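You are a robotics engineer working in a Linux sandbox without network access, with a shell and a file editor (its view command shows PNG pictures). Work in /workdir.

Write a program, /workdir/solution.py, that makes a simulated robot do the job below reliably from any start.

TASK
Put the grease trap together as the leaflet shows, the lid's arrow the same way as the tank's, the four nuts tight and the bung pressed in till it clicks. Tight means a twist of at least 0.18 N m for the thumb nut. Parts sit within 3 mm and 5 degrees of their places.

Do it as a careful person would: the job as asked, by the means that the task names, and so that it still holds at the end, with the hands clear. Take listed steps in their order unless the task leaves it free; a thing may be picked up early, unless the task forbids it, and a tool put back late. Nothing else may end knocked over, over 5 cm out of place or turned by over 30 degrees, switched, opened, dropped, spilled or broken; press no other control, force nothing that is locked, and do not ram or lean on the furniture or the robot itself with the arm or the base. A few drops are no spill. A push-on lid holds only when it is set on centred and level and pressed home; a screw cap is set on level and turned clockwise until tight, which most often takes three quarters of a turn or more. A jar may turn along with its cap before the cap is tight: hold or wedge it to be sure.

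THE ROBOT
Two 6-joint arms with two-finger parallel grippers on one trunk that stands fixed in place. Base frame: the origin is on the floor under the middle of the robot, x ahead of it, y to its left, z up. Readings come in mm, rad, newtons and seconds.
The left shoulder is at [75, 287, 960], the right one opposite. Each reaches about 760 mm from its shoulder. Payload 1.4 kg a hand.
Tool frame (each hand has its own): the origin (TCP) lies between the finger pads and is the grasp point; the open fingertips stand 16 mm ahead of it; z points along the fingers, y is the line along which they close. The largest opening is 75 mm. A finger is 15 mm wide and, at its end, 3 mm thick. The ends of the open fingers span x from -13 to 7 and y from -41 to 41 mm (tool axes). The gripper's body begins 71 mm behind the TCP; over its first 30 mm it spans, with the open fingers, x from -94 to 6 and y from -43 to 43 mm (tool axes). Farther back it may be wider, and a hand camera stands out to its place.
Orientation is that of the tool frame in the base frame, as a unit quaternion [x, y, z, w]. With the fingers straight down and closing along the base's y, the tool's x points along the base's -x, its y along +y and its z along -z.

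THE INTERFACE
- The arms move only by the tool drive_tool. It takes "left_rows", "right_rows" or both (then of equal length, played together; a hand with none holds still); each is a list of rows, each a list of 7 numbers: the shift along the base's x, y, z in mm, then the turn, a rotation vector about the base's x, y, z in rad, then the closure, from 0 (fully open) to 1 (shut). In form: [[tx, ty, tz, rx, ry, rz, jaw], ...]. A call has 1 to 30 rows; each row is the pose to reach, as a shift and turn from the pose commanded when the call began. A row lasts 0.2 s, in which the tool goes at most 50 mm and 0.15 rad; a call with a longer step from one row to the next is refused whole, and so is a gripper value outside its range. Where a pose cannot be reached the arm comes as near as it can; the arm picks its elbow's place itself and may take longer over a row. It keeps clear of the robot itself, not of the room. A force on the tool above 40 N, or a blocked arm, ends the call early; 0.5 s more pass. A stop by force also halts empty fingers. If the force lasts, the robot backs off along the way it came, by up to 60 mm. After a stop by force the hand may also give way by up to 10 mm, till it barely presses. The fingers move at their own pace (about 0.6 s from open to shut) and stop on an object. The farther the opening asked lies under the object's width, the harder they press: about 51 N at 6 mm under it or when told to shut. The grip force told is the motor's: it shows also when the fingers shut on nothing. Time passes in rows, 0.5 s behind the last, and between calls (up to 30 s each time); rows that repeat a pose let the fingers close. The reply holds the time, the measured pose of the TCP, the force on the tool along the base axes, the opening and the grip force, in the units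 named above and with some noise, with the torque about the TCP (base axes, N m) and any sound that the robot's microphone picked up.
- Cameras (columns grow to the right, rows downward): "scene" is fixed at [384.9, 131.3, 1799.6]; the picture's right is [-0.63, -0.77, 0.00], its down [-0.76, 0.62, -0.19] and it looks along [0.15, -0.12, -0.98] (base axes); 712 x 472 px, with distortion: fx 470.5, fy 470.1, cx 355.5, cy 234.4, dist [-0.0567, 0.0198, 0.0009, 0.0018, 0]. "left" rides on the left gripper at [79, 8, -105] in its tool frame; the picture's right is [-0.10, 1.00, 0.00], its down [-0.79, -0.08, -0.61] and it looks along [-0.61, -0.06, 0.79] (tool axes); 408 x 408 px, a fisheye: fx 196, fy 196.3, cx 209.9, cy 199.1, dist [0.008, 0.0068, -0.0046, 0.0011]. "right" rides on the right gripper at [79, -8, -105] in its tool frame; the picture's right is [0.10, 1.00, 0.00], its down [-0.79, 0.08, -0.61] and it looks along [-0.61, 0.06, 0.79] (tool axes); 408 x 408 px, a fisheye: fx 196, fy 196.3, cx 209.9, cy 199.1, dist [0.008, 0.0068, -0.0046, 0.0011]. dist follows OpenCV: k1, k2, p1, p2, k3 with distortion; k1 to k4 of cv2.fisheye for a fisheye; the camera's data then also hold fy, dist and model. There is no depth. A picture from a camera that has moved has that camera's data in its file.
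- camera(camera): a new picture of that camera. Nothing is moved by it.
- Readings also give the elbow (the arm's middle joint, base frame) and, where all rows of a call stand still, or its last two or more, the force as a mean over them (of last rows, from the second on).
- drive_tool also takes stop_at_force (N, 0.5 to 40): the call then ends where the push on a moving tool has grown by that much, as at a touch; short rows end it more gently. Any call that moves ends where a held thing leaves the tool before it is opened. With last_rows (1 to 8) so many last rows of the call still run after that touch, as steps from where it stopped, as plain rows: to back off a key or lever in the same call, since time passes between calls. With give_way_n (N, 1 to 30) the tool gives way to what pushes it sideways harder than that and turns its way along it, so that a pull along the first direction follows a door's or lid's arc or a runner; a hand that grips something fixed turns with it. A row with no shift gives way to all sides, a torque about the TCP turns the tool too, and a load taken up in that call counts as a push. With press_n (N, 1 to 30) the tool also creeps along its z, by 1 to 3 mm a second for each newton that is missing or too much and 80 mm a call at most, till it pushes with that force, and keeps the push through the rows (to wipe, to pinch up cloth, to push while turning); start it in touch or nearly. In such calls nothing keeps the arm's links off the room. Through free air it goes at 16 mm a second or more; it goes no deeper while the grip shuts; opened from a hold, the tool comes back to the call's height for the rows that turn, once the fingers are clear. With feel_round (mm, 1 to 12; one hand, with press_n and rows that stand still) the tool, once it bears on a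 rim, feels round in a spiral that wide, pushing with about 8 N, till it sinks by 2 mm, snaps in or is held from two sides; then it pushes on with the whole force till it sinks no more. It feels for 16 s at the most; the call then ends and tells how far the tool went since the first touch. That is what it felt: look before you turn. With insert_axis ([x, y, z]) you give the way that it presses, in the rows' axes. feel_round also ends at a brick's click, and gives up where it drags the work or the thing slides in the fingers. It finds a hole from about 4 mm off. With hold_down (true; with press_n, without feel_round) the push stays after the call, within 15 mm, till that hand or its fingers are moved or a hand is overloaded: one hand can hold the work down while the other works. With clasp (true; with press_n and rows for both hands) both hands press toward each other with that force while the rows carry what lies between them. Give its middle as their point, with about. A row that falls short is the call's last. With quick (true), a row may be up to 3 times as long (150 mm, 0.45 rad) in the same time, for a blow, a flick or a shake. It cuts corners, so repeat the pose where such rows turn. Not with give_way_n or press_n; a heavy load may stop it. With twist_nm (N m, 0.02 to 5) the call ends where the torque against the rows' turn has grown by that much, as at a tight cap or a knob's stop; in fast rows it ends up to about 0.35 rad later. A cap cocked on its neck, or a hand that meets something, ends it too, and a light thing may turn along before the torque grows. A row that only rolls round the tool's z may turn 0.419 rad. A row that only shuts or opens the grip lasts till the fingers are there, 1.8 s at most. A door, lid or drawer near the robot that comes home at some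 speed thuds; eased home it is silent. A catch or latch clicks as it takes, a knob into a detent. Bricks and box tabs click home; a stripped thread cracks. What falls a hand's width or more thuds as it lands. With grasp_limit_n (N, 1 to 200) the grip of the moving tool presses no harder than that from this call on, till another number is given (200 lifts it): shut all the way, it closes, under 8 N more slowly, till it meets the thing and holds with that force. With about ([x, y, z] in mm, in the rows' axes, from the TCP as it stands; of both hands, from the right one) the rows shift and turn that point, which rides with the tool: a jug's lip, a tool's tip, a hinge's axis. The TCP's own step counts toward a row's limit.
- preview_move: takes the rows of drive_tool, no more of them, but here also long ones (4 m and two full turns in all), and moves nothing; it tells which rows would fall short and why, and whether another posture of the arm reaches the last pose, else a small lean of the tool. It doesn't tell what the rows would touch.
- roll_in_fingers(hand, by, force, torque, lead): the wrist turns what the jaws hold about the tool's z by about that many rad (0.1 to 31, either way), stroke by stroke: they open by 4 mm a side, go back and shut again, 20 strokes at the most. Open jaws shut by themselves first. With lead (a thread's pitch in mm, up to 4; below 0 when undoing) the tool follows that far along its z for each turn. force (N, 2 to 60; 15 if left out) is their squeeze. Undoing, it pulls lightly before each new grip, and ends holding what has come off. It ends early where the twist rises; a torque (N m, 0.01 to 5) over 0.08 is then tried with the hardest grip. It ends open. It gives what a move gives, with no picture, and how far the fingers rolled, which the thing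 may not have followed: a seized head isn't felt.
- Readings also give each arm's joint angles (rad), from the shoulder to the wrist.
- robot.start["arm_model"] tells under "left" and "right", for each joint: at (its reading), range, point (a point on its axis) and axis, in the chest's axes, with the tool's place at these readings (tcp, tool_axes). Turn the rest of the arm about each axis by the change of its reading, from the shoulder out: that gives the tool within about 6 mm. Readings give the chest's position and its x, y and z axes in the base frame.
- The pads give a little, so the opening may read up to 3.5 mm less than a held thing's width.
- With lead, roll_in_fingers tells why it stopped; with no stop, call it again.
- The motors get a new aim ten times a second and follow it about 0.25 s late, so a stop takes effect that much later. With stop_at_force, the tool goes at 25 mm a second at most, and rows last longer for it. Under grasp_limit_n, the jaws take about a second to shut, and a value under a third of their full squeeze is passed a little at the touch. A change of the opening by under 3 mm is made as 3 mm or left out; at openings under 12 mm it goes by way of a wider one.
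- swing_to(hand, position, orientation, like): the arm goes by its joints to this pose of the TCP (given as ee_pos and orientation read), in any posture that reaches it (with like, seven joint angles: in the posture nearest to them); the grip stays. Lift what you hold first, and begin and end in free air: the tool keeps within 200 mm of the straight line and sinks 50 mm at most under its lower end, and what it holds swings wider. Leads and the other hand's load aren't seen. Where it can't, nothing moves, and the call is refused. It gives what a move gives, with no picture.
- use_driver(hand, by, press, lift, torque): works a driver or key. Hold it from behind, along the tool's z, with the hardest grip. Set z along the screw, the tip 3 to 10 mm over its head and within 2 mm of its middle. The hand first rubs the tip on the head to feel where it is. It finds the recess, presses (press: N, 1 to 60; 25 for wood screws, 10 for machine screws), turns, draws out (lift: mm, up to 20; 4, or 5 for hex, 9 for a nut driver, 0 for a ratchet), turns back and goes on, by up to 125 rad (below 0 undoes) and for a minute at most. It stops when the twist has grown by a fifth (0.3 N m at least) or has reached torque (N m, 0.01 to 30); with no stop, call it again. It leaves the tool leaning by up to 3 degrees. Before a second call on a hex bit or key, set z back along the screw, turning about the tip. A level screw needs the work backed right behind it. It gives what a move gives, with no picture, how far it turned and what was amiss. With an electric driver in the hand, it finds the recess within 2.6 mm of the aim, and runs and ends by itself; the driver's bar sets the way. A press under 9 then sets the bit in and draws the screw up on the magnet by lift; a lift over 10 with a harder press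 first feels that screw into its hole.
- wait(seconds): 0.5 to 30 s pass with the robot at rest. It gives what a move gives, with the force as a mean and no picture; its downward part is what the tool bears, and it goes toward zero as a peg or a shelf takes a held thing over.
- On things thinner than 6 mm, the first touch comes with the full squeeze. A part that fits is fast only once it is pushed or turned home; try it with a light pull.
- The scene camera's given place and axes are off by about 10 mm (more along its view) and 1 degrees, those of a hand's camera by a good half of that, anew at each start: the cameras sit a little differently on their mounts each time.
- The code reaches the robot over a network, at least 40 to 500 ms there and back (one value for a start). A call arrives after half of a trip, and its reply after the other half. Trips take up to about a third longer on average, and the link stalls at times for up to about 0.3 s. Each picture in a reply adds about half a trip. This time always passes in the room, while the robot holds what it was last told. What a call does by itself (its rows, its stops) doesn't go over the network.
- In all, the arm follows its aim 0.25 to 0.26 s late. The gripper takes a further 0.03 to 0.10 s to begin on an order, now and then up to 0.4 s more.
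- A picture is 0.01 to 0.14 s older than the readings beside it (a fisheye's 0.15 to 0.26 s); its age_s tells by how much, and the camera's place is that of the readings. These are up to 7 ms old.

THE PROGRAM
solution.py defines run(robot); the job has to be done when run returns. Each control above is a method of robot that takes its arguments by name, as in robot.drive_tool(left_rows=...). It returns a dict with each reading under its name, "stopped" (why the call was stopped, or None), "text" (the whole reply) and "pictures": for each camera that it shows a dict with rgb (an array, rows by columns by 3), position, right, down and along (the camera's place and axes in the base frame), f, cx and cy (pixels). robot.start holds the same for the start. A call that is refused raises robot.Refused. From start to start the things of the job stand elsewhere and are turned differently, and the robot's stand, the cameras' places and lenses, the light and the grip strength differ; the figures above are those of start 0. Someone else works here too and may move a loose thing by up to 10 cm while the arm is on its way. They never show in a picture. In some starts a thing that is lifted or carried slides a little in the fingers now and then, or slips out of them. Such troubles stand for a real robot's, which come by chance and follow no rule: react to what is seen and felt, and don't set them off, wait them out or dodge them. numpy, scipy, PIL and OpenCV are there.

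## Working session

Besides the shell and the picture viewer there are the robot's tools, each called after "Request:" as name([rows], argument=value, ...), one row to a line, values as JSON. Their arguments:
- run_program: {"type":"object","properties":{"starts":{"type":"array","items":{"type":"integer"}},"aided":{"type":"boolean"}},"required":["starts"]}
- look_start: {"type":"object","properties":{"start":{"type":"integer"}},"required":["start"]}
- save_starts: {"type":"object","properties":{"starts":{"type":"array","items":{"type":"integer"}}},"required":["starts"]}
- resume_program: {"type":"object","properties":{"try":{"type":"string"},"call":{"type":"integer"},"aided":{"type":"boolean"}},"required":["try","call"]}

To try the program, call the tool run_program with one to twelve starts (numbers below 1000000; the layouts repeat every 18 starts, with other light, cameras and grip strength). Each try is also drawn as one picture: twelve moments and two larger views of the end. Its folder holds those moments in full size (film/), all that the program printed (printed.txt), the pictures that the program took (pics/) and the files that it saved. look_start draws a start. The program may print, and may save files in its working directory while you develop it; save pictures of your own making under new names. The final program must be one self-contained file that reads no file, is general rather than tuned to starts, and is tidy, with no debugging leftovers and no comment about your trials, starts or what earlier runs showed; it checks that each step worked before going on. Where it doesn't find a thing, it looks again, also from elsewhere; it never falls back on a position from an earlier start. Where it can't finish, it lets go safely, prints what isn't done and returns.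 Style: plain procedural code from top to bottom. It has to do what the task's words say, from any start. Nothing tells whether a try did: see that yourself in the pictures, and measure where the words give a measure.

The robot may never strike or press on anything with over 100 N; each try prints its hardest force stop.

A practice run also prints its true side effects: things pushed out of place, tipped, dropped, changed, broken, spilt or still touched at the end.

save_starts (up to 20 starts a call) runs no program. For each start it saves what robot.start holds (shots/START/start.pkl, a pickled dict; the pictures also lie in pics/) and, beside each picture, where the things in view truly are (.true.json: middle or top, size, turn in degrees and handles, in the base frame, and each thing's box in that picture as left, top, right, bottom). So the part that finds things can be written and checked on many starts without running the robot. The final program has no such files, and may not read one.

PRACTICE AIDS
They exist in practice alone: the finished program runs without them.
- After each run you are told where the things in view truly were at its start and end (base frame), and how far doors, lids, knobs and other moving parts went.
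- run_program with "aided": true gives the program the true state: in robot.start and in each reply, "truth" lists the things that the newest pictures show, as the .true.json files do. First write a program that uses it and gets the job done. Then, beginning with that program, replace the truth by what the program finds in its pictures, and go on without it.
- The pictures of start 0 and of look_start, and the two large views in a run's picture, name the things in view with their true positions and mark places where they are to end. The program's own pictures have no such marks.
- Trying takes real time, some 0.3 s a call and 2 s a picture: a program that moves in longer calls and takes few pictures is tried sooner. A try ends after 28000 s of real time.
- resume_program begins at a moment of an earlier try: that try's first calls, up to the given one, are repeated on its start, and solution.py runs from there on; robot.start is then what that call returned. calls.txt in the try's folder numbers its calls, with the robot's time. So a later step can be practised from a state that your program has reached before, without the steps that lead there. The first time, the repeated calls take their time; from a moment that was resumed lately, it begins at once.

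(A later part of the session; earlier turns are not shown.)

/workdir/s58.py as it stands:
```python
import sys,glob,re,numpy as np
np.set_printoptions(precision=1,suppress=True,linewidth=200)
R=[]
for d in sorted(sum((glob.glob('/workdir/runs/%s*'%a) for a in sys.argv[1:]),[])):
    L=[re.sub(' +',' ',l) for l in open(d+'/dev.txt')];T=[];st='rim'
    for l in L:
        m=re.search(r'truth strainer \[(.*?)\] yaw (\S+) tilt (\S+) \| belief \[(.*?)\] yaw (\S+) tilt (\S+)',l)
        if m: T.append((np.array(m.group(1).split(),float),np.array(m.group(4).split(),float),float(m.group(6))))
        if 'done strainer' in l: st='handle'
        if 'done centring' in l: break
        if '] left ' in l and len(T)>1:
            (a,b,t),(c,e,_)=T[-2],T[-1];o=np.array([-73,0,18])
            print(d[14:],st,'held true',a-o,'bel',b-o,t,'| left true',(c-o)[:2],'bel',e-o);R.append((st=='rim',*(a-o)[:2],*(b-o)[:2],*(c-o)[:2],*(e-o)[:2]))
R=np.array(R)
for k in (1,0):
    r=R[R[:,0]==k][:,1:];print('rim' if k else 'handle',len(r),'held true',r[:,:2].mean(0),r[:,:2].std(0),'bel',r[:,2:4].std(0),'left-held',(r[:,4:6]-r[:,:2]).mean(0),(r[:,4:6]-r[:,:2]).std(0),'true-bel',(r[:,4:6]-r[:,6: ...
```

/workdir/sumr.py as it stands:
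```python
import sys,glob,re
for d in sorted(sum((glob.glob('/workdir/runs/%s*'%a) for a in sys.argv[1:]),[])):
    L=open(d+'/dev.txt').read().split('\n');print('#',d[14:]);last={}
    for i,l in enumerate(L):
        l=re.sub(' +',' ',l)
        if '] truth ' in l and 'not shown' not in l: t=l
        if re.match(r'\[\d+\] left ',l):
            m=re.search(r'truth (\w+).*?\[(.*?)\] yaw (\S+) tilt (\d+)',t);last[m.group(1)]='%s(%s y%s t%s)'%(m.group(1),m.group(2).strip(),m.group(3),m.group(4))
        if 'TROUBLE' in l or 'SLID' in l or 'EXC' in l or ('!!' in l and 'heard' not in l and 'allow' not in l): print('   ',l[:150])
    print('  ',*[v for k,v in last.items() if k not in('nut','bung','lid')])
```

Request:
run_program(starts=[144,145,146,147,148,149,150,151,152,153,154,155], aided=true)

```text
start 144: the program ran to its end; ended at 1332 s after 908 calls; force stops 0; side effects: none; picture: runs/058_start144/film.png
truly, at the start (base frame, mm): grease trap tank middle [565.0, -80.0, 818.0], turned -93.0 degrees; perforated screen middle [576.0, -371.0, 797.0], turned -93.0 degrees; arched baffle middle [580.0, -271.0, 798.0], turned -93.0 degrees; low weir middle [578.0, -321.0, 788.0], turned -93.0 degrees; crumb strainer middle [438.0, -290.0, 798.0], turned -3.0 degrees; outlet pipe middle [433.0, -400.0, 792.0], turned -93.0 degrees; trap lid middle [534.0, 183.0, 768.0], turned -3.0 degrees; thumb nut middle [423.0, 51.0, 761.0], turned -93.0 degrees; thumb nut middle [421.0, -9.0, 761.0], turned -93.0 degrees; thumb nut middle [418.0, -69.0, 761.0], turned -93.0 degrees; thumb nut middle [415.0, -129.0, 761.0], turned -93.0 degrees; inspection bung middle [413.0, -189.0, 765.0], turned -93.0 degrees; white parts board middle [523.0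, -78.0, 754.0], turned -93.0 degrees
truly, at the end (base frame, mm): grease trap tank middle [559.0, -60.0, 818.0], turned -91.0 degrees; trap lid middle [560.0, -60.0, 881.0], turned -91.0 degrees; thumb nut middle [488.0, 50.0, 880.0], turned -86.0 degrees; thumb nut middle [482.0, -166.0, 880.0], turned -129.0 degrees; thumb nut middle [630.0, -169.0, 880.0], turned -143.0 degrees; thumb nut middle [636.0, 47.0, 880.0], turned 155.0 degrees; inspection bung middle [558.0, -140.0, 877.0], turned -91.0 degrees
nut 4: tightened with 0.64 N m
nut 3: tightened with 0.56 N m
nut 2: tightened with 0.73 N m
nut 1: tightened with 0.74 N m
The grease trap is put together.

start 145: the program ran to its end; ended at 1332 s after 826 calls; force stops 0; side effects: none; picture: runs/058_start145/film.png
truly, at the start (base frame, mm): grease trap tank middle [463.0, 373.0, 818.0], turned -46.0 degrees; perforated screen middle [682.0, 182.0, 797.0], turned -46.0 degrees; arched baffle middle [613.0, 254.0, 798.0], turned -46.0 degrees; low weir middle [648.0, 218.0, 788.0], turned -46.0 degrees; crumb strainer middle [529.0, 137.0, 798.0], turned 44.0 degrees; outlet pipe middle [606.0, 59.0, 792.0], turned -46.0 degrees; trap lid middle [250.0, 531.0, 768.0], turned 44.0 degrees; thumb nut middle [270.0, 360.0, 761.0], turned -46.0 degrees; thumb nut middle [312.0, 317.0, 761.0], turned -46.0 degrees; thumb nut middle [354.0, 274.0, 761.0], turned -46.0 degrees; thumb nut middle [396.0, 231.0, 761.0], turned -46.0 degrees; inspection bung middle [438.0, 188.0, 765.0], turned -46.0 degrees; white parts board middle [433.0, 344.0, 754.0], turned -46.0 degrees
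truly, at the end (base frame, mm): grease trap tank middle [462.0, 373.0, 818.0], turned -46.0 degrees; trap lid middle [463.0, 373.0, 881.0], turned -46.0 degrees; thumb nut middle [334.0, 399.0, 880.0], turned -29.0 degrees; thumb nut middle [591.0, 347.0, 880.0], turned -168.0 degrees; thumb nut middle [484.0, 244.0, 880.0], turned -37.0 degrees; thumb nut middle [440.0, 502.0, 880.0], turned -80.0 degrees; inspection bung middle [519.0, 315.0, 877.0], turned -91.0 degrees; white parts board middle [433.0, 344.0, 754.0], turned -46.0 degrees
nut 4: tightened with 0.37 N m
far right nut: the nut 3 has moved
nut 2: tightened with 0.47 N m
nut 3: tightened with 0.46 N m
nut 1: tightened with 0.39 N m
The grease trap is put together.

start 146: the program ran to its end; ended at 1262 s after 791 calls; force stops 0; side effects: none; picture: runs/058_start146/film.png
truly, at the start (base frame, mm): grease trap tank middle [470.0, 382.0, 818.0], turned -41.0 degrees; perforated screen middle [703.0, 208.0, 797.0], turned -41.0 degrees; arched baffle middle [628.0, 275.0, 798.0], turned -41.0 degrees; low weir middle [666.0, 241.0, 788.0], turned -41.0 degrees; crumb strainer middle [554.0, 152.0, 798.0], turned 49.0 degrees; outlet pipe middle [637.0, 79.0, 792.0], turned -41.0 degrees; trap lid middle [246.0, 524.0, 768.0], turned 49.0 degrees; thumb nut middle [279.0, 354.0, 761.0], turned -41.0 degrees; thumb nut middle [324.0, 315.0, 761.0], turned -41.0 degrees; thumb nut middle [369.0, 275.0, 761.0], turned -41.0 degrees; thumb nut middle [414.0, 235.0, 761.0], turned -41.0 degrees; inspection bung middle [459.0, 196.0, 765.0], turned -41.0 degrees; white parts board middle [442.0, 351.0, 754.0], turned -41.0 degrees
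truly, at the end (base frame, mm): grease trap tank middle [470.0, 382.0, 818.0], turned -41.0 degrees; trap lid middle [471.0, 382.0, 881.0], turned -41.0 degrees; thumb nut middle [340.0, 398.0, 880.0], turned -34.0 degrees; thumb nut middle [502.0, 255.0, 880.0], turned -58.0 degrees; thumb nut middle [600.0, 366.0, 880.0], turned -58.0 degrees; thumb nut middle [438.0, 509.0, 880.0], turned -18.0 degrees; inspection bung middle [530.0, 329.0, 877.0], turned -10.0 degrees; white parts board middle [442.0, 351.0, 754.0], turned -41.0 degrees; grease trap leaflet middle [545.0, 650.0, 873.0], turned -48.0 degrees; tart middle [200.0, 741.0, 754.0], turned -168.0 degrees
nut 4: tightened with 0.46 N m
nut 3: tightened with 0.46 N m
near right nut: the nut does not find its stud
nut 2: tightened with 0.48 N m
nut 1: tightened with 0.58 N m
The grease trap is put together.

start 147: the program ran to its end; ended at 1523 s after 856 calls; force stops 0; side effects: none; picture: runs/058_start147/film.png
truly, at the start (base frame, mm): grease trap tank middle [480.0, 370.0, 818.0], turned -51.0 degrees; perforated screen middle [682.0, 161.0, 797.0], turned -51.0 degrees; arched baffle middle [619.0, 238.0, 798.0], turned -51.0 degrees; low weir middle [651.0, 200.0, 788.0], turned -51.0 degrees; crumb strainer middle [526.0, 129.0, 798.0], turned 39.0 degrees; outlet pipe middle [596.0, 44.0, 792.0], turned -51.0 degrees; trap lid middle [281.0, 545.0, 768.0], turned 39.0 degrees; thumb nut middle [287.0, 373.0, 761.0], turned -51.0 degrees; thumb nut middle [325.0, 327.0, 761.0], turned -51.0 degrees; thumb nut middle [363.0, 280.0, 761.0], turned -51.0 degrees; thumb nut middle [401.0, 234.0, 761.0], turned -51.0 degrees; inspection bung middle [439.0,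 188.0, 765.0], turned -51.0 degrees; white parts board middle [447.0, 343.0, 754.0], turned -51.0 degrees; tart middle [200.0, 741.0, 754.0], turned -168.0 degrees
truly, at the end (base frame, mm): grease trap tank middle [479.0, 370.0, 818.0], turned -51.0 degrees; trap lid middle [479.0, 370.0, 881.0], turned -51.0 degrees; thumb nut middle [353.0, 406.0, 880.0], turned -23.0 degrees; thumb nut middle [490.0, 239.0, 880.0], turned -152.0 degrees; thumb nut middle [605.0, 333.0, 880.0], turned -133.0 degrees; thumb nut middle [468.0, 500.0, 880.0], turned -26.0 degrees; inspection bung middle [529.0, 308.0, 877.0], turned -110.0 degrees; white parts board middle [447.0, 343.0, 754.0], turned -51.0 degrees; tart middle [200.0, 741.0, 754.0], turned -168.0 degrees; grease trap leaflet middle [600.0, 668.0, 873.0], turned -37.0 degrees
screen: the screen does not sit in its place
centring the strainer: the strainer stands aside of its place
nut 4: tightened with 0.57 N m
nut 3: tightened with 0.45 N m
nut 2: tightened with 0.54 N m
nut 1: tightened with 0.50 N m
The grease trap is put together.

start 148: the program ran to its end; ended at 1521 s after 798 calls; force stops 0; side effects: none; picture: runs/058_start148/film.png
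truly, at the start (base frame, mm): grease trap tank middle [446.0, 362.0, 818.0], turned -46.0 degrees; perforated screen middle [665.0, 171.0, 797.0], turned -46.0 degrees; arched baffle middle [595.0, 243.0, 798.0], turned -46.0 degrees; low weir middle [630.0, 207.0, 788.0], turned -46.0 degrees; crumb strainer middle [511.0, 127.0, 798.0], turned 44.0 degrees; outlet pipe middle [588.0, 48.0, 792.0], turned -46.0 degrees; trap lid middle [233.0, 521.0, 768.0], turned 44.0 degrees; thumb nut middle [253.0, 350.0, 761.0], turned -46.0 degrees; thumb nut middle [295.0, 307.0, 761.0], turned -46.0 degrees; thumb nut middle [337.0, 264.0, 761.0], turned -46.0 degrees; thumb nut middle [378.0, 221.0, 761.0], turned -46.0 degrees; inspection bung middle [420.0, 177.0, 765.0], turned -46.0 degrees; white parts board middle [415.0, 333.0, 754.0], turned -46.0 degrees
truly, at the end (base frame, mm): grease trap tank middle [445.0, 362.0, 818.0], turned -46.0 degrees; trap lid middle [444.0, 362.0, 881.0], turned -46.0 degrees; thumb nut middle [317.0, 388.0, 880.0], turned -18.0 degrees; thumb nut middle [467.0, 233.0, 880.0], turned -58.0 degrees; thumb nut middle [573.0, 336.0, 880.0], turned -48.0 degrees; thumb nut middle [423.0, 491.0, 880.0], turned -22.0 degrees; inspection bung middle [500.0, 305.0, 877.0], turned -31.0 degrees; white parts board middle [415.0, 333.0, 754.0], turned -46.0 degrees; tart middle [200.0, 741.0, 754.0], turned -168.0 degrees
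nut 4: tightened with 0.44 N m
nut 3: tightened with 0.45 N m
nut 2: tightened with 0.42 N m
nut 1: tightened with 0.42 N m
The grease trap is put together.

start 149: the program ran to its end; ended at 1657 s after 1250 calls; force stops 0; side effects: none; picture: runs/058_start149/film.png
truly, at the start (base frame, mm): grease trap tank middle [561.0, -44.0, 818.0], turned -90.0 degrees; perforated screen middle [585.0, -334.0, 797.0], turned -90.0 degrees; arched baffle middle [585.0, -234.0, 798.0], turned -90.0 degrees; low weir middle [585.0, -284.0, 788.0], turned -90.0 degrees; crumb strainer middle [444.0, -259.0, 798.0], turned 0.0 degrees; outlet pipe middle [444.0, -369.0, 792.0], turned -90.0 degrees; trap lid middle [519.0, 218.0, 768.0], turned 0.0 degrees; thumb nut middle [414.0, 81.0, 761.0], turned -90.0 degrees; thumb nut middle [414.0, 21.0, 761.0], turned -90.0 degrees; thumb nut middle [414.0, -39.0, 761.0], turned -90.0 degrees; thumb nut middle [414.0, -99.0, 761.0], turned -90.0 degrees; inspection bung middle [414.0, -159.0, 765.0], turned -90.0 degrees; white parts board middle [519.0, -44.0, 754.0], turned -90.0 degrees
truly, at the end (base frame, mm): grease trap tank middle [550.0, -37.0, 818.0], turned -98.0 degrees; trap lid middle [550.0, -37.0, 881.0], turned -98.0 degrees; thumb nut middle [638.0, 60.0, 880.0], turned -146.0 degrees; thumb nut middle [608.0, -154.0, 880.0], turned -158.0 degrees; thumb nut middle [462.0, -133.0, 880.0], turned -177.0 degrees; thumb nut middle [491.0, 81.0, 880.0], turned -102.0 degrees; inspection bung middle [539.0, -116.0, 877.0], turned -99.0 degrees
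strainer: the strainer has moved
pipe: the pipe has shifted in the fingers
nut 1: tightened with 0.55 N m
nut 2: tightened with 0.40 N m
nut 3: tightened with 0.38 N m
nut 4: tightened with 0.37 N m
The grease trap is put together.

start 150: the program ran to its end; ended at 1731 s after 1078 calls; force stops 0; side effects: none; picture: runs/058_start150/film.png
truly, at the start (base frame, mm): grease trap tank middle [584.0, -67.0, 818.0], turned -95.0 degrees; perforated screen middle [583.0, -358.0, 797.0], turned -95.0 degrees; arched baffle middle [592.0, -258.0, 798.0], turned -95.0 degrees; low weir middle [588.0, -308.0, 788.0], turned -95.0 degrees; crumb strainer middle [449.0, -271.0, 798.0], turned -5.0 degrees; outlet pipe middle [440.0, -381.0, 792.0], turned -95.0 degrees; trap lid middle [564.0, 198.0, 768.0], turned -5.0 degrees; thumb nut middle [448.0, 70.0, 761.0], turned -95.0 degrees; thumb nut middle [443.0, 10.0, 761.0], turned -95.0 degrees; thumb nut middle [438.0, -50.0, 761.0], turned -95.0 degrees; thumb nut middle [433.0, -109.0, 761.0], turned -95.0 degrees; inspection bung middle [428.0, -169.0, 765.0], turned -95.0 degrees; white parts board middle [542.0, -63.0, 754.0], turned -95.0 degrees
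truly, at the end (base frame, mm): grease trap tank middle [578.0, -42.0, 818.0], turned -93.0 degrees; trap lid middle [579.0, -43.0, 881.0], turned -93.0 degrees; thumb nut middle [498.0, -146.0, 880.0], turned 154.0 degrees; thumb nut middle [645.0, -154.0, 880.0], turned -148.0 degrees; thumb nut middle [511.0, 70.0, 880.0], turned -97.0 degrees; thumb nut middle [658.0, 61.0, 880.0], turned 157.0 degrees; inspection bung middle [574.0, -123.0, 877.0], turned -78.0 degrees
centring the strainer: the strainer stands aside of its place
centring the strainer: the strainer stands aside of its place
centring the strainer: the strainer stands aside of its place
nut 4: tightened with 0.47 N m
far right nut: the nut 3 has moved
nut 2: tightened with 0.56 N m
nut 1: tightened with 0.56 N m
nut 3: tightened with 0.68 N m
The grease trap is put together.

start 151: the program ran to its end; ended at 1294 s after 821 calls; force stops 0; side effects: none; picture: runs/058_start151/film.png
truly, at the start (base frame, mm): grease trap tank middle [451.0, 395.0, 818.0], turned -43.0 degrees; perforated screen middle [679.0, 215.0, 797.0], turned -43.0 degrees; arched baffle middle [606.0, 283.0, 798.0], turned -43.0 degrees; low weir middle [643.0, 249.0, 788.0], turned -43.0 degrees; crumb strainer middle [528.0, 163.0, 798.0], turned 47.0 degrees; outlet pipe middle [609.0, 88.0, 792.0], turned -43.0 degrees; trap lid middle [230.0, 543.0, 768.0], turned 47.0 degrees; thumb nut middle [259.0, 372.0, 761.0], turned -43.0 degrees; thumb nut middle [303.0, 332.0, 761.0], turned -43.0 degrees; thumb nut middle [347.0, 291.0, 761.0], turned -43.0 degrees; thumb nut middle [391.0, 250.0, 761.0], turned -43.0 degrees; inspection bung middle [435.0, 209.0, 765.0], turned -43.0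 degrees; white parts board middle [422.0, 364.0, 754.0], turned -43.0 degrees; tart middle [200.0, 741.0, 754.0], turned -168.0 degrees
truly, at the end (base frame, mm): grease trap tank middle [450.0, 395.0, 818.0], turned -43.0 degrees; trap lid middle [451.0, 394.0, 881.0], turned -43.0 degrees; thumb nut middle [321.0, 414.0, 880.0], turned 8.0 degrees; thumb nut middle [479.0, 267.0, 880.0], turned -42.0 degrees; thumb nut middle [422.0, 522.0, 880.0], turned -25.0 degrees; thumb nut middle [580.0, 375.0, 880.0], turned -52.0 degrees; inspection bung middle [510.0, 340.0, 877.0], turned 62.0 degrees; white parts board middle [422.0, 364.0, 754.0], turned -43.0 degrees; tart middle [200.0, 741.0, 754.0], turned -168.0 degrees; grease trap leaflet middle [651.0, 618.0, 873.0], turned -32.0 degrees
nut 3: tightened with 0.52 N m
nut 4: tightened with 0.50 N m
nut 2: tightened with 0.29 N m
nut 1: tightened with 0.44 N m
The grease trap is put together.

start 152: the program ran to its end; ended at 1372 s after 900 calls; force stops 0; side effects: none; picture: runs/058_start152/film.png
truly, at the start (base frame, mm): grease trap tank middle [491.0, 412.0, 818.0], turned -50.0 degrees; perforated screen middle [698.0, 207.0, 797.0], turned -50.0 degrees; arched baffle middle [633.0, 283.0, 798.0], turned -50.0 degrees; low weir middle [665.0, 245.0, 788.0], turned -50.0 degrees; crumb strainer middle [542.0, 173.0, 798.0], turned 40.0 degrees; outlet pipe middle [613.0, 89.0, 792.0], turned -50.0 degrees; trap lid middle [289.0, 584.0, 768.0], turned 40.0 degrees; thumb nut middle [298.0, 412.0, 761.0], turned -50.0 degrees; thumb nut middle [337.0, 366.0, 761.0], turned -50.0 degrees; thumb nut middle [376.0, 321.0, 761.0], turned -50.0 degrees; thumb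 nut middle [415.0, 275.0, 761.0], turned -50.0 degrees; inspection bung middle [454.0, 229.0, 765.0], turned -50.0 degrees; white parts board middle [459.0, 385.0, 754.0], turned -50.0 degrees
truly, at the end (base frame, mm): grease trap tank middle [491.0, 412.0, 818.0], turned -50.0 degrees; trap lid middle [491.0, 412.0, 881.0], turned -49.0 degrees; thumb nut middle [364.0, 446.0, 880.0], turned -18.0 degrees; thumb nut middle [504.0, 282.0, 880.0], turned -137.0 degrees; thumb nut middle [617.0, 378.0, 880.0], turned -98.0 degrees; thumb nut middle [477.0, 542.0, 880.0], turned -65.0 degrees; inspection bung middle [543.0, 351.0, 877.0], turned -5.0 degrees; white parts board middle [459.0, 385.0, 754.0], turned -50.0 degrees
nut 4: tightened with 0.40 N m
nut 3: tightened with 0.41 N m
nut 2: tightened with 0.42 N m
nut 1: tightened with 0.57 N m
The grease trap is put together.

start 153: the program ran to its end; ended at 1487 s after 967 calls; force stops 0; side effects: none; picture: runs/058_start153/film.png
truly, at the start (base frame, mm): grease trap tank middle [569.0, -61.0, 818.0], turned -93.0 degrees; perforated screen middle [579.0, -352.0, 797.0], turned -93.0 degrees; arched baffle middle [584.0, -252.0, 798.0], turned -93.0 degrees; low weir middle [581.0, -302.0, 788.0], turned -93.0 degrees; crumb strainer middle [442.0, -270.0, 798.0], turned -3.0 degrees; outlet pipe middle [436.0, -380.0, 792.0], turned -93.0 degrees; trap lid middle [541.0, 202.0, 768.0], turned -3.0 degrees; thumb nut middle [429.0, 71.0, 761.0], turned -93.0 degrees; thumb nut middle [426.0, 11.0, 761.0], turned -93.0 degrees; thumb nut middle [423.0, -49.0, 761.0], turned -93.0 degrees; thumb nut middle [420.0, -109.0, 761.0], turned -93.0 degrees; inspection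 bung middle [417.0, -169.0, 765.0], turned -93.0 degrees; white parts board middle [527.0, -59.0, 754.0], turned -93.0 degrees
truly, at the end (base frame, mm): grease trap tank middle [565.0, -43.0, 818.0], turned -93.0 degrees; trap lid middle [566.0, -44.0, 881.0], turned -93.0 degrees; thumb nut middle [496.0, 68.0, 880.0], turned -160.0 degrees; thumb nut middle [486.0, -147.0, 880.0], turned 142.0 degrees; thumb nut middle [634.0, -154.0, 880.0], turned -145.0 degrees; thumb nut middle [644.0, 62.0, 880.0], turned 174.0 degrees; inspection bung middle [562.0, -123.0, 877.0], turned -93.0 degrees
nut 4: tightened with 0.60 N m
nut 3: tightened with 0.55 N m
nut 2: tightened with 0.63 N m
nut 1: tightened with 0.58 N m
The grease trap is put together.

start 154: the program ran to its end; ended at 1302 s after 795 calls; force stops 0; side effects: none; picture: runs/058_start154/film.png
truly, at the start (base frame, mm): grease trap tank middle [462.0, 369.0, 818.0], turned -41.0 degrees; perforated screen middle [698.0, 198.0, 797.0], turned -41.0 degrees; arched baffle middle [622.0, 263.0, 798.0], turned -41.0 degrees; low weir middle [660.0, 231.0, 788.0], turned -41.0 degrees; crumb strainer middle [549.0, 140.0, 798.0], turned 49.0 degrees; outlet pipe middle [633.0, 69.0, 792.0], turned -41.0 degrees; trap lid middle [236.0, 508.0, 768.0], turned 49.0 degrees; thumb nut middle [272.0, 339.0, 761.0], turned -41.0 degrees; thumb nut middle [317.0, 300.0, 761.0], turned -41.0 degrees; thumb nut middle [363.0, 261.0, 761.0], turned -41.0 degrees; thumb nut middle [408.0, 222.0, 761.0], turned -41.0 degrees; inspection bung middle [454.0, 182.0, 765.0], turned -41.0 degrees; white parts board middle [435.0, 337.0, 754.0], turned -41.0 degrees
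truly, at the end (base frame, mm): grease trap tank middle [462.0, 369.0, 818.0], turned -41.0 degrees; trap lid middle [463.0, 369.0, 881.0], turned -41.0 degrees; thumb nut middle [332.0, 383.0, 880.0], turned -11.0 degrees; thumb nut middle [495.0, 242.0, 880.0], turned 24.0 degrees; thumb nut middle [592.0, 355.0, 880.0], turned -42.0 degrees; thumb nut middle [428.0, 496.0, 880.0], turned -37.0 degrees; inspection bung middle [523.0, 317.0, 877.0], turned -115.0 degrees; white parts board middle [435.0, 337.0, 754.0], turned -41.0 degrees; grease trap leaflet middle [599.0, 611.0, 873.0], turned -38.0 degrees
nut 4: tightened with 0.34 N m
nut 3: tightened with 0.49 N m
nut 2: tightened with 0.51 N m
nut 1: tightened with 0.56 N m
The grease trap is put together.

start 155: the program ran to its end; ended at 1371 s after 798 calls; force stops 0; side effects: none; picture: runs/058_start155/film.png
truly, at the start (base frame, mm): grease trap tank middle [445.0, -15.0, 818.0], turned -87.0 degrees; perforated screen middle [486.0, -303.0, 797.0], turned -87.0 degrees; arched baffle middle [480.0, -204.0, 798.0], turned -87.0 degrees; low weir middle [483.0, -254.0, 788.0], turned -87.0 degrees; crumb strainer middle [341.0, -237.0, 798.0], turned 3.0 degrees; outlet pipe middle [347.0, -346.0, 792.0], turned -87.0 degrees; trap lid middle [388.0, 244.0, 768.0], turned 3.0 degrees; thumb nut middle [291.0, 101.0, 761.0], turned -87.0 degrees; thumb nut middle [295.0, 41.0, 761.0], turned -87.0 degrees; thumb nut middle [298.0, -19.0, 761.0], turned -87.0 degrees; thumb nut middle [302.0, -79.0, 761.0], turned -87.0 degrees; inspection bung middle [305.0, -139.0, 765.0], turned -87.0 degrees; white parts board middle [403.0, -18.0, 754.0], turned -87.0 degrees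; tart middle [516.0, 433.0, 754.0], turned 147.0 degrees
truly, at the end (base frame, mm): grease trap tank middle [445.0, -15.0, 818.0], turned -87.0 degrees; trap lid middle [446.0, -16.0, 881.0], turned -87.0 degrees; thumb nut middle [525.0, -119.0, 880.0], turned -173.0 degrees; thumb nut middle [377.0, -127.0, 880.0], turned 177.0 degrees; thumb nut middle [365.0, 88.0, 880.0], turned -81.0 degrees; thumb nut middle [513.0, 97.0, 880.0], turned -67.0 degrees; inspection bung middle [450.0, -96.0, 877.0], turned -72.0 degrees; tart middle [516.0, 433.0, 754.0], turned 147.0 degrees; tart middle [516.0, 516.0, 754.0], turned 90.0 degrees; tart middle [600.0, 432.0, 754.0], turned -99.0 degrees; pizza box left front ear middle [481.0, 664.0, 741.0], turned to -0.0 degrees (shut 90.0, open 0.0); baking tray middle [600.0, 474.0, 744.0], turned 90.0 degrees; tart middle [600.0, 515.0, 754.0], turned -156.0 degrees
truly, parts that move: pizza box left front ear turns from 90 (shut) to 0 (open) degrees: -0 at the start, -0 to -0 on the way, -0 at the end
centring the strainer: the strainer stands aside of its place
nut 4: tightened with 0.48 N m
nut 1: tightened with 0.48 N m
nut 2: tightened with 0.48 N m
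nut 3: tightened with 0.43 N m
The grease trap is put together.
```

```bash
cd /workdir && python3 sumr.py 058 | cut -c1-260; python3 s57.py 058 | cut -c1-200; python3 s58.py 058 | cut -c1-220
```

```text
# 058_start144
   screen(-35.2 -0.5 18. y0.00 t0) baffle(9.5 0.7 18. y0.00 t0) weir(54.6 -0.2 18. y0.00 t0) strainer(-73.5 -1.3 18. y0.00 t0) pipe(83.4 -0.2 18. y-30.00 t0)
# 058_start145
    [406] TROUBLE far right nut the nut 3 has moved
    [426] SLID [-0.2 0. -3. 0. -0. -0. ]
   screen(-34.6 -1.3 18. y0.00 t0) baffle(9.9 -1.2 18. y0.00 t0) weir(55.1 1. 18. y0.00 t0) strainer(-72.1 -1.3 18. y180.00 t0) pipe(83.5 0. 18. y-15.00 t0)
# 058_start146
    [502] TROUBLE near right nut the nut does not find its stud
   screen(-34.1 -0.5 18. y0.00 t0) baffle(9.9 -0.7 18. y0.00 t0) weir(54.5 -1.7 18. y0.00 t0) strainer(-72.3 -0.6 18. y180.00 t0) pipe(84.3 -0.9 18. y0.00 t0)
# 058_start147
    [27] SLID [ 0.2 0.5 -4.2 0.2 -0. 0. ]
    [36] SLID [ 0.1 0.4 -2.6 0.1 0. 0. ]
    [59] TROUBLE screen the screen does not sit in its place
    [84] SLID [-0. 1.3 -5.3 0.6 -0. 0.2]
    [245] TROUBLE centring the strainer the strainer stands aside of its place
   screen(-34.7 -1.5 18. y0.00 t0) baffle(10. -0.4 18. y1.00 t0) weir(55.4 0.1 18. y0.00 t0) strainer(-73.9 -0.7 18. y180.00 t0) pipe(83.9 0.3 18. y-30.00 t0)
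# 058_start148
   screen(-35.3 -0.6 18. y0.00 t0) baffle(9.9 1.6 18. y0.00 t0) weir(55.8 1.7 18. y0.00 t0) strainer(-74.2 -0.6 18. y181.00 t0) pipe(84.1 0.8 18. y0.00 t0)
# 058_start149
    [173] TROUBLE strainer the strainer has moved
    [270] SLID [-8.1 -7.3 1. -0.5 0.8 0.1]
    [270] TROUBLE pipe the pipe has shifted in the fingers
   screen(-35.3 -0.7 18. y0.00 t0) baffle(10. -0.2 18. y0.00 t0) weir(54.5 0.4 18. y0.00 t0) strainer(-74.9 -2.9 18. y1.00 t0) pipe(83.7 0.8 18. y-31.00 t0)
# 058_start150
    [232] TROUBLE centring the strainer the strainer stands aside of its place
    [268] TROUBLE centring the strainer the strainer stands aside of its place
    [299] TROUBLE centring the strainer the strainer stands aside of its place
    [561] TROUBLE far right nut the nut 3 has moved
   screen(-36.4 0.7 18. y0.00 t0) baffle(8.5 0.5 18. y0.00 t0) weir(55.4 -0.2 18. y0.00 t0) strainer(-69.9 0.5 18. y0.00 t0) pipe(83.5 -0.4 18. y-47.00 t0)
# 058_start151
   screen(-34.7 -0.9 18. y0.00 t0) baffle(9.9 -0.3 18. y0.00 t0) weir(55.9 0.2 18. y0.00 t0) strainer(-72.9 0.4 18. y181.00 t0) pipe(84.2 0.6 18. y-15.00 t0)
# 058_start152
   screen(-34.8 0.5 18. y1.00 t0) baffle(10.6 0.2 18. y0.00 t0) weir(54.5 1.2 18. y0.00 t0) strainer(-72.3 -0.7 18. y179.00 t0) pipe(84.4 1. 18. y-30.00 t0)
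# 058_start153
   screen(-34.9 -0.1 18. y-1.00 t0) baffle(9.4 0.9 18. y-1.00 t0) weir(54.3 -0.2 18. y-1.00 t0) strainer(-73.8 0.6 18. y-1.00 t0) pipe(84.2 0.1 18. y-31.00 t0)
# 058_start154
    [31] SLID [ 0.4 1.2 -5.3 0.6 0. 0.1]
   screen(-34.7 0.3 18. y0.00 t0) baffle(10.6 -0. 18. y0.00 t0) weir(55.3 0.4 18. y0.00 t0) strainer(-72.3 -0.6 18. y180.00 t0) pipe(84.4 0.5 18. y0.00 t0)
# 058_start155
    [168] TROUBLE centring the strainer the strainer stands aside of its place
   screen(-34.1 -1.2 18. y0.00 t0) baffle(11. -0.6 18. y0.00 t0) weir(55. -0.9 18. y0.00 t0) strainer(-73.1 -0.2 18. y0.00 t0) pipe(85.1 -0.5 18. y105.00 t0)
058_start144 nut 4 tilt 40 1976(75/75):-0.00 2051(75/72):0.02 2125(74/75):0.02 2198(73/75):0.37 2213(15/28):0.64 last 0.55
058_start144 nut 3 tilt 40 1996(79/82):-0.02 2072(76/72):0.00 2146(74/75):0.00 2210(64/75):0.56 2210(0/28):0.33 last 0.41
058_start144 nut 2 tilt 10 1967(73/75):0.01 2042(75/75):0.05 2117(75/75):0.01 2189(72/75):0.37 2213(24/28):0.73 last 0.60
058_start144 nut 1 tilt 15 1976(75/75):0.01 2051(75/75):-0.01 2125(74/75):0.01 2197(72/75):0.43 2214(17/28):0.74 last 0.66
058_start145 nut 4 tilt 10 1978(74/75):0.01 2053(75/75):-0.02 2127(74/75):0.01 2193(66/75):0.28 2209(16/28):0.37 last 0.25
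058_start145 nut 2 tilt 40 2029(136/136):-0.05 2104(75/72):-0.05 2178(74/75):0.02 2220(42/75):0.47 2221(1/28):0.28 last 0.26
058_start145 nut 3 tilt 10 1969(75/75):0.00 2043(73/75):-0.00 2118(75/75):0.00 2187(69/75):0.29 2198(11/28):0.46 last 0.36
058_start145 nut 1 tilt 10 1976(75/75):-0.01 2049(72/75):-0.04 2124(75/75):0.02 2196(72/75):0.39 2202(6/28):0.35 last 0.34
058_start146 nut 4 tilt 10 1960(140/136):-0.02 2035(74/75):0.01 2110(75/75):0.01 2183(73/75):0.22 2195(12/28):0.40 last 0.46
058_start146 nut 3 tilt 40 1955(115/115):-0.01 2069(114/115):-0.02 2144(75/75):0.03 2202(58/75):0.46 2207(5/28):0.39 last 0.37
058_start146 nut 2 tilt 10 1957(140/136):-0.04 2096(139/140):-0.02 2171(75/75):0.12 2205(34/75):0.24 2206(1/28):0.44 last 0.48
058_start146 nut 1 tilt 10 1981(75/75):0.01 2057(75/75):0.02 2132(75/75):-0.03 2203(71/75):0.58 2212(9/28):0.48 last 0.52
058_start147 nut 4 tilt 10 1960(140/136):-0.01 2035(74/75):0.03 2112(77/75):0.01 2184(72/75):0.27 2205(21/28):0.43 last 0.57
058_start147 nut 3 tilt 40 2015(75/75):0.04 2090(75/72):0.02 2164(74/75):0.13 2211(47/75):0.45 2212(1/28):0.26 last 0.28
058_start147 nut 2 tilt 10 2032(75/75):0.04 2107(75/75):0.03 2181(74/75):0.10 2230(49/75):0.25 2230(0/28):0.51 last 0.54
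058_start147 nut 1 tilt 10 1969(75/75):0.04 2044(74/75):0.02 2119(75/75):0.02 2192(73/75):0.35 2206(14/28):0.36 last 0.50
058_start148 nut 4 tilt 10 1958(140/136):-0.03 2033(74/75):-0.02 2108(75/75):0.01 2181(73/75):0.25 2193(12/28):0.39 last 0.44
058_start148 nut 3 tilt 30 1968(75/75):-0.01 2043(74/75):-0.03 2118(75/75):0.01 2190(72/75):0.35 2207(17/28):0.45 last 0.40
058_start148 nut 2 tilt 10 1960(140/136):0.03 2034(73/75):0.02 2109(75/75):0.01 2182(73/75):0.26 2198(16/28):0.32 last 0.42
058_start148 nut 1 tilt 10 1952(141/136):0.04 2091(139/140):0.01 2165(74/75):0.09 2203(38/75):0.42 2204(1/28):0.27 last 0.22
058_start149 nut 1 tilt 40 2019(75/75):0.04 2094(75/72):0.03 2168(74/75):0.09 2207(39/75):0.55 2208(1/28):0.27 last 0.26
058_start149 nut 2 tilt 40 1978(81/82):0.01 2053(75/72):0.01 2128(75/75):0.00 2189(61/75):0.24 2199(10/28):0.40 last 0.31
058_start149 nut 3 tilt 40 2009(75/75):-0.00 2083(74/72):0.02 2158(75/75):0.06 2210(52/75):0.27 2210(0/28):0.38 last 0.32
058_start149 nut 4 tilt 40 2026(76/75):0.01 2102(76/72):0.06 2177(75/75):0.10 2207(30/75):0.37 2207(0/28):0.20 last 0.35
058_start150 nut 4 tilt 40 1971(76/75):0.02 2045(74/72):0.01 2121(76/75):0.01 2193(72/75):0.31 2203(10/28):0.30 last 0.47
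058_start150 nut 2 tilt 40 2022(71/71):0.01 2092(70/68):-0.04 2161(69/72):0.07 2213(52/68):0.56 2214(1/32):0.39 last 0.30
058_start150 nut 1 tilt 10 1980(74/75):-0.01 2054(74/75):0.00 2129(75/75):0.01 2200(70/75):0.56 2212(12/28):0.51 last 0.50
058_start150 nut 3 tilt 40 1968(74/75):-0.00 2043(75/75):0.05 2118(75/75):0.06 2191(73/72):0.27 2210(19/32):0.68 last 0.54
058_start151 nut 3 tilt 10 1957(140/136):0.02 2032(74/75):-0.01 2106(74/75):0.01 2179(73/75):0.19 2201(22/28):0.52 last 0.49
058_start151 nut 4 tilt 35 1952(141/136):0.01 2027(74/75):0.03 2103(76/75):0.01 2177(74/75):0.16 2199(22/28):0.50 last 0.38
058_start151 nut 2 tilt 10 2092(140/140):0.03 2166(74/75):0.13 2198(32/75):0.29 2204(6/28):0.16 2204(0/32):0.14 last 0.15
058_start151 nut 1 tilt 10 1991(75/75):0.04 2066(75/72):0.01 2141(75/75):0.05 2196(55/75):0.44 2199(3/28):0.25 last 0.27
058_start152 nut 4 tilt 25 1955(139/136):0.00 2095(140/140):0.00 2168(73/75):0.09 2205(37/75):0.40 2206(1/28):0.35 last 0.28
058_start152 nut 3 tilt 40 2187(4/90):0.06 2188(1/90):0.08 2189(1/90):0.12 2208(19/75):0.41 2209(1/28):0.34 last 0.38
058_start152 nut 2 tilt 10 1959(139/136):-0.01 2094(135/140):-0.04 2169(75/75):0.10 2201(32/75):0.42 2202(1/28):0.30 last 0.35
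058_start152 nut 1 tilt 10 1982(75/75):0.01 2057(74/75):0.02 2132(75/75):0.03 2201(69/75):0.57 2202(1/28):0.28 last 0.30
058_start153 nut 4 tilt 40 1989(75/75):-0.02 2064(75/75):0.01 2140(76/75):-0.04 2197(57/75):0.30 2207(10/28):0.60 last 0.50
058_start153 nut 3 tilt 40 2036(57/61):-0.03 2096(60/57):-0.03 2156(59/61):0.06 2211(54/61):0.46 2212(1/28):0.49 last 0.55
058_start153 nut 2 tilt 10 1966(75/75):-0.01 2041(75/75):-0.00 2115(74/75):-0.02 2188(72/75):0.34 2209(21/28):0.63 last 0.56
058_start153 nut 1 tilt 15 1998(75/75):-0.02 2074(76/72):-0.04 2150(76/75):-0.01 2211(61/75):0.58 2212(1/28):0.19 last 0.25
058_start154 nut 4 tilt 10 1978(75/75):0.02 2053(74/75):0.03 2128(75/75):0.00 2195(67/75):0.34 2201(6/28):0.24 last 0.28
058_start154 nut 3 tilt 40 1947(129/129):0.01 2077(129/129):0.01 2152(75/75):0.01 2205(53/72):0.49 2205(0/32):0.36 last 0.27
058_start154 nut 2 tilt 10 1955(139/136):-0.02 2030(75/75):-0.02 2104(73/75):-0.00 2178(74/75):0.21 2200(22/28):0.49 last 0.51
058_start154 nut 1 tilt 10 1979(75/75):0.02 2054(74/75):0.02 2129(75/75):0.03 2194(65/75):0.40 2204(10/28):0.56 last 0.51
058_start155 nut 4 tilt 20 1980(73/75):0.04 2054(74/75):0.01 2128(74/72):0.00 2200(72/75):0.48 2200(0/32):0.20 last 0.15
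058_start155 nut 1 tilt 20 1956(140/136):-0.00 2094(138/140):0.01 2168(74/75):0.10 2200(32/75):0.48 2201(1/28):0.23 last 0.26
058_start155 nut 2 tilt 10 1958(139/136):-0.00 2033(75/75):0.01 2109(76/75):0.01 2182(73/75):0.29 2194(12/28):0.48 last 0.37
058_start155 nut 3 tilt 10 1974(73/75):0.00 2050(76/75):0.03 2124(74/75):0.00 2196(72/75):0.43 2200(4/28):0.29 last 0.28
058_start144 rim held true [ 0.2 -2.5 25. ] bel [ 0.4 -0.8 25.2] 0.1 | left true [ 1.  -3.7] bel [ 0.1 -2.3  1. ]
058_start144 handle held true [ 0.7 -0.5  2. ] bel [-0.1  0.2  3.8] 0.3 | left true [-0.5 -1.3] bel [ 0.  -0.6  1.3]
058_start145 rim held true [ 0.2 -0.6 25. ] bel [ 0.4 -0.1 25.4] 0.1 | left true [-0.5 -2.7] bel [-1.9 -1.4  0.4]
058_start145 handle held true [ 0.2 -0.6  1. ] bel [-0.1 -0.4  2.5] 0.2 | left true [ 0.9 -1.3] bel [ 0.9 -0.   1.1]
058_start146 rim held true [-1.5 -1.2 21. ] bel [-0.8 -0.7 21.3] 0.5 | left true [-0.9 -1.9] bel [-1.4 -2.4  2.1]
058_start146 handle held true [0.  0.1 2. ] bel [-0.1 -0.8  2.4] 0.2 | left true [ 0.7 -0.6] bel [ 1.1 -0.7  2. ]
058_start147 rim held true [ 0.  -2.7 25. ] bel [ 0.  -0.9 24.8] 0.1 | left true [ 1.3 -1.1] bel [ 1.7 -0.5  1.8]
058_start147 handle held true [-0.7 -2.1  4. ] bel [-0.2 -1.1  6. ] 0.5 | left true [ 1.3 -1.1] bel [-1.7  1.2  0.3]
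058_start147 handle held true [-0.9 -0.7  3. ] bel [-0.8 -0.1  4.5] 0.5 | left true [-0.9 -0.7] bel [-0.3  0.8  1.6]
058_start148 rim held true [-0.6  0.1 25. ] bel [-0.5 -0.  24.5] 0.2 | left true [-1.3  2.2] bel [-1.1  1.2  1.8]
058_start148 handle held true [-0.6  0.1  2. ] bel [-0.4 -0.2  4. ] 0.2 | left true [-1.2 -0.6] bel [-1.2 -1.3  1.5]
058_start149 rim held true [-0.9 -3.  23. ] bel [ 0.4 -0.4 24.9] 0.2 | left true [ 0.  -4.1] bel [-0.8 -1.6  0.3]
058_start149 handle held true [ 0.3 -1.2  3. ] bel [-0.6 -0.3  4.1] 0.5 | left true [-1.9 -2.9] bel [-0.1 -1.3  0.3]
058_start150 rim held true [-0.7 -1.5 23. ] bel [-0.3 -0.4 24.7] 0.3 | left true [-0.3 -3.7] bel [ 0.3 -2.1  0.7]
058_start150 handle held true [-0.4 -0.6  4. ] bel [-1.1 -0.8  3.8] 0.5 | left true [0.9 0.1] bel [-2.7 -1.7  2.5]
058_start150 handle held true [ 3.7 -0.8  1. ] bel [-2.3 -1.   1.5] 0.2 | left true [ 1.2 -2.1] bel [ 1.6 -2.8  2. ]
058_start150 handle held true [ 1.5 -1.2  4. ] bel [ 0.6 -0.7  4.9] 0.7 | left true [ 0.6 -0.9] bel [-3.  -2.2  2.1]
058_start150 handle held true [ 2.8 -0.5  2. ] bel [-1.4 -0.4  3.6] 0.5 | left true [3.1 0.5] bel [1.9 0.4 0.4]
058_start151 rim held true [ 1.6  0.4 25. ] bel [ 1.   0.1 25. ] 0.3 | left true [3.7 2.4] bel [-0.3  2.   1. ]
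058_start151 handle held true [0.1 0.4 0. ] bel [-0.1  0.   2. ] 0.5 | left true [0.1 0.4] bel [0.2 0.3 1.4]
058_start152 rim held true [ 0.7 -0.7 24. ] bel [ 1.  -0.4 24.1] 0.1 | left true [ 0.8 -2.1] bel [ 0.6 -1.   1.1]
058_start152 handle held true [-0.1 -0.   6. ] bel [-0.1  0.4  7. ] 0.4 | left true [ 0.7 -0.7] bel [ 1.3 -0.3  1.4]
058_start153 rim held true [-0.5 -2.5 26. ] bel [ 0.1 -1.4 26.6] 0.2 | left true [-0.5 -2.5] bel [-0.4 -2.   1. ]
058_start153 handle held true [0.4 1.4 4. ] bel [0.7 0.4 5. ] 0.3 | left true [-0.8  0.6] bel [ 0.9 -0.1  1.2]
058_start154 rim held true [ 0.6 -2.  26. ] bel [ 0.2 -1.2 26.7] 0.4 | left true [0.2 3. ] bel [-0.2  2.8  2.2]
058_start154 handle held true [0.  0.1 2. ] bel [0.2 0.3 3.4] 0.2 | left true [ 0.7 -0.6] bel [ 0.  -0.6  1.9]
058_start155 rim held true [ 0.8 -2.2 24. ] bel [ 0.5 -0.7 25. ] 0.1 | left true [ 1.7 -4.3] bel [ 0.6 -2.2  0.6]
058_start155 handle held true [2.9 0.7 1. ] bel [0.3 0.4 2.6] 0.3 | left true [ 2.9 -0.3] bel [ 0.4 -1.3  3.3]
058_start155 handle held true [-1.2 -1.1  2. ] bel [-1.5 -0.7  4. ] 0.1 | left true [-0.1 -0.2] bel [-0.8 -0.5  2.5]
rim 12 held true [-0.  -1.5] [0.8 1.1] bel [0.5 0.4] left-held [ 0.4 -0. ] [0.8 2.1] true-bel [ 0.7 -0.8] [1.2 1.1]
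handle 17 held true [ 0.5 -0.4] [1.4 0.8] bel [0.8 0.5] left-held [-0.1 -0.3] [1.2 0.8] true-bel [ 0.5 -0.1] [1.6 1.1]
```

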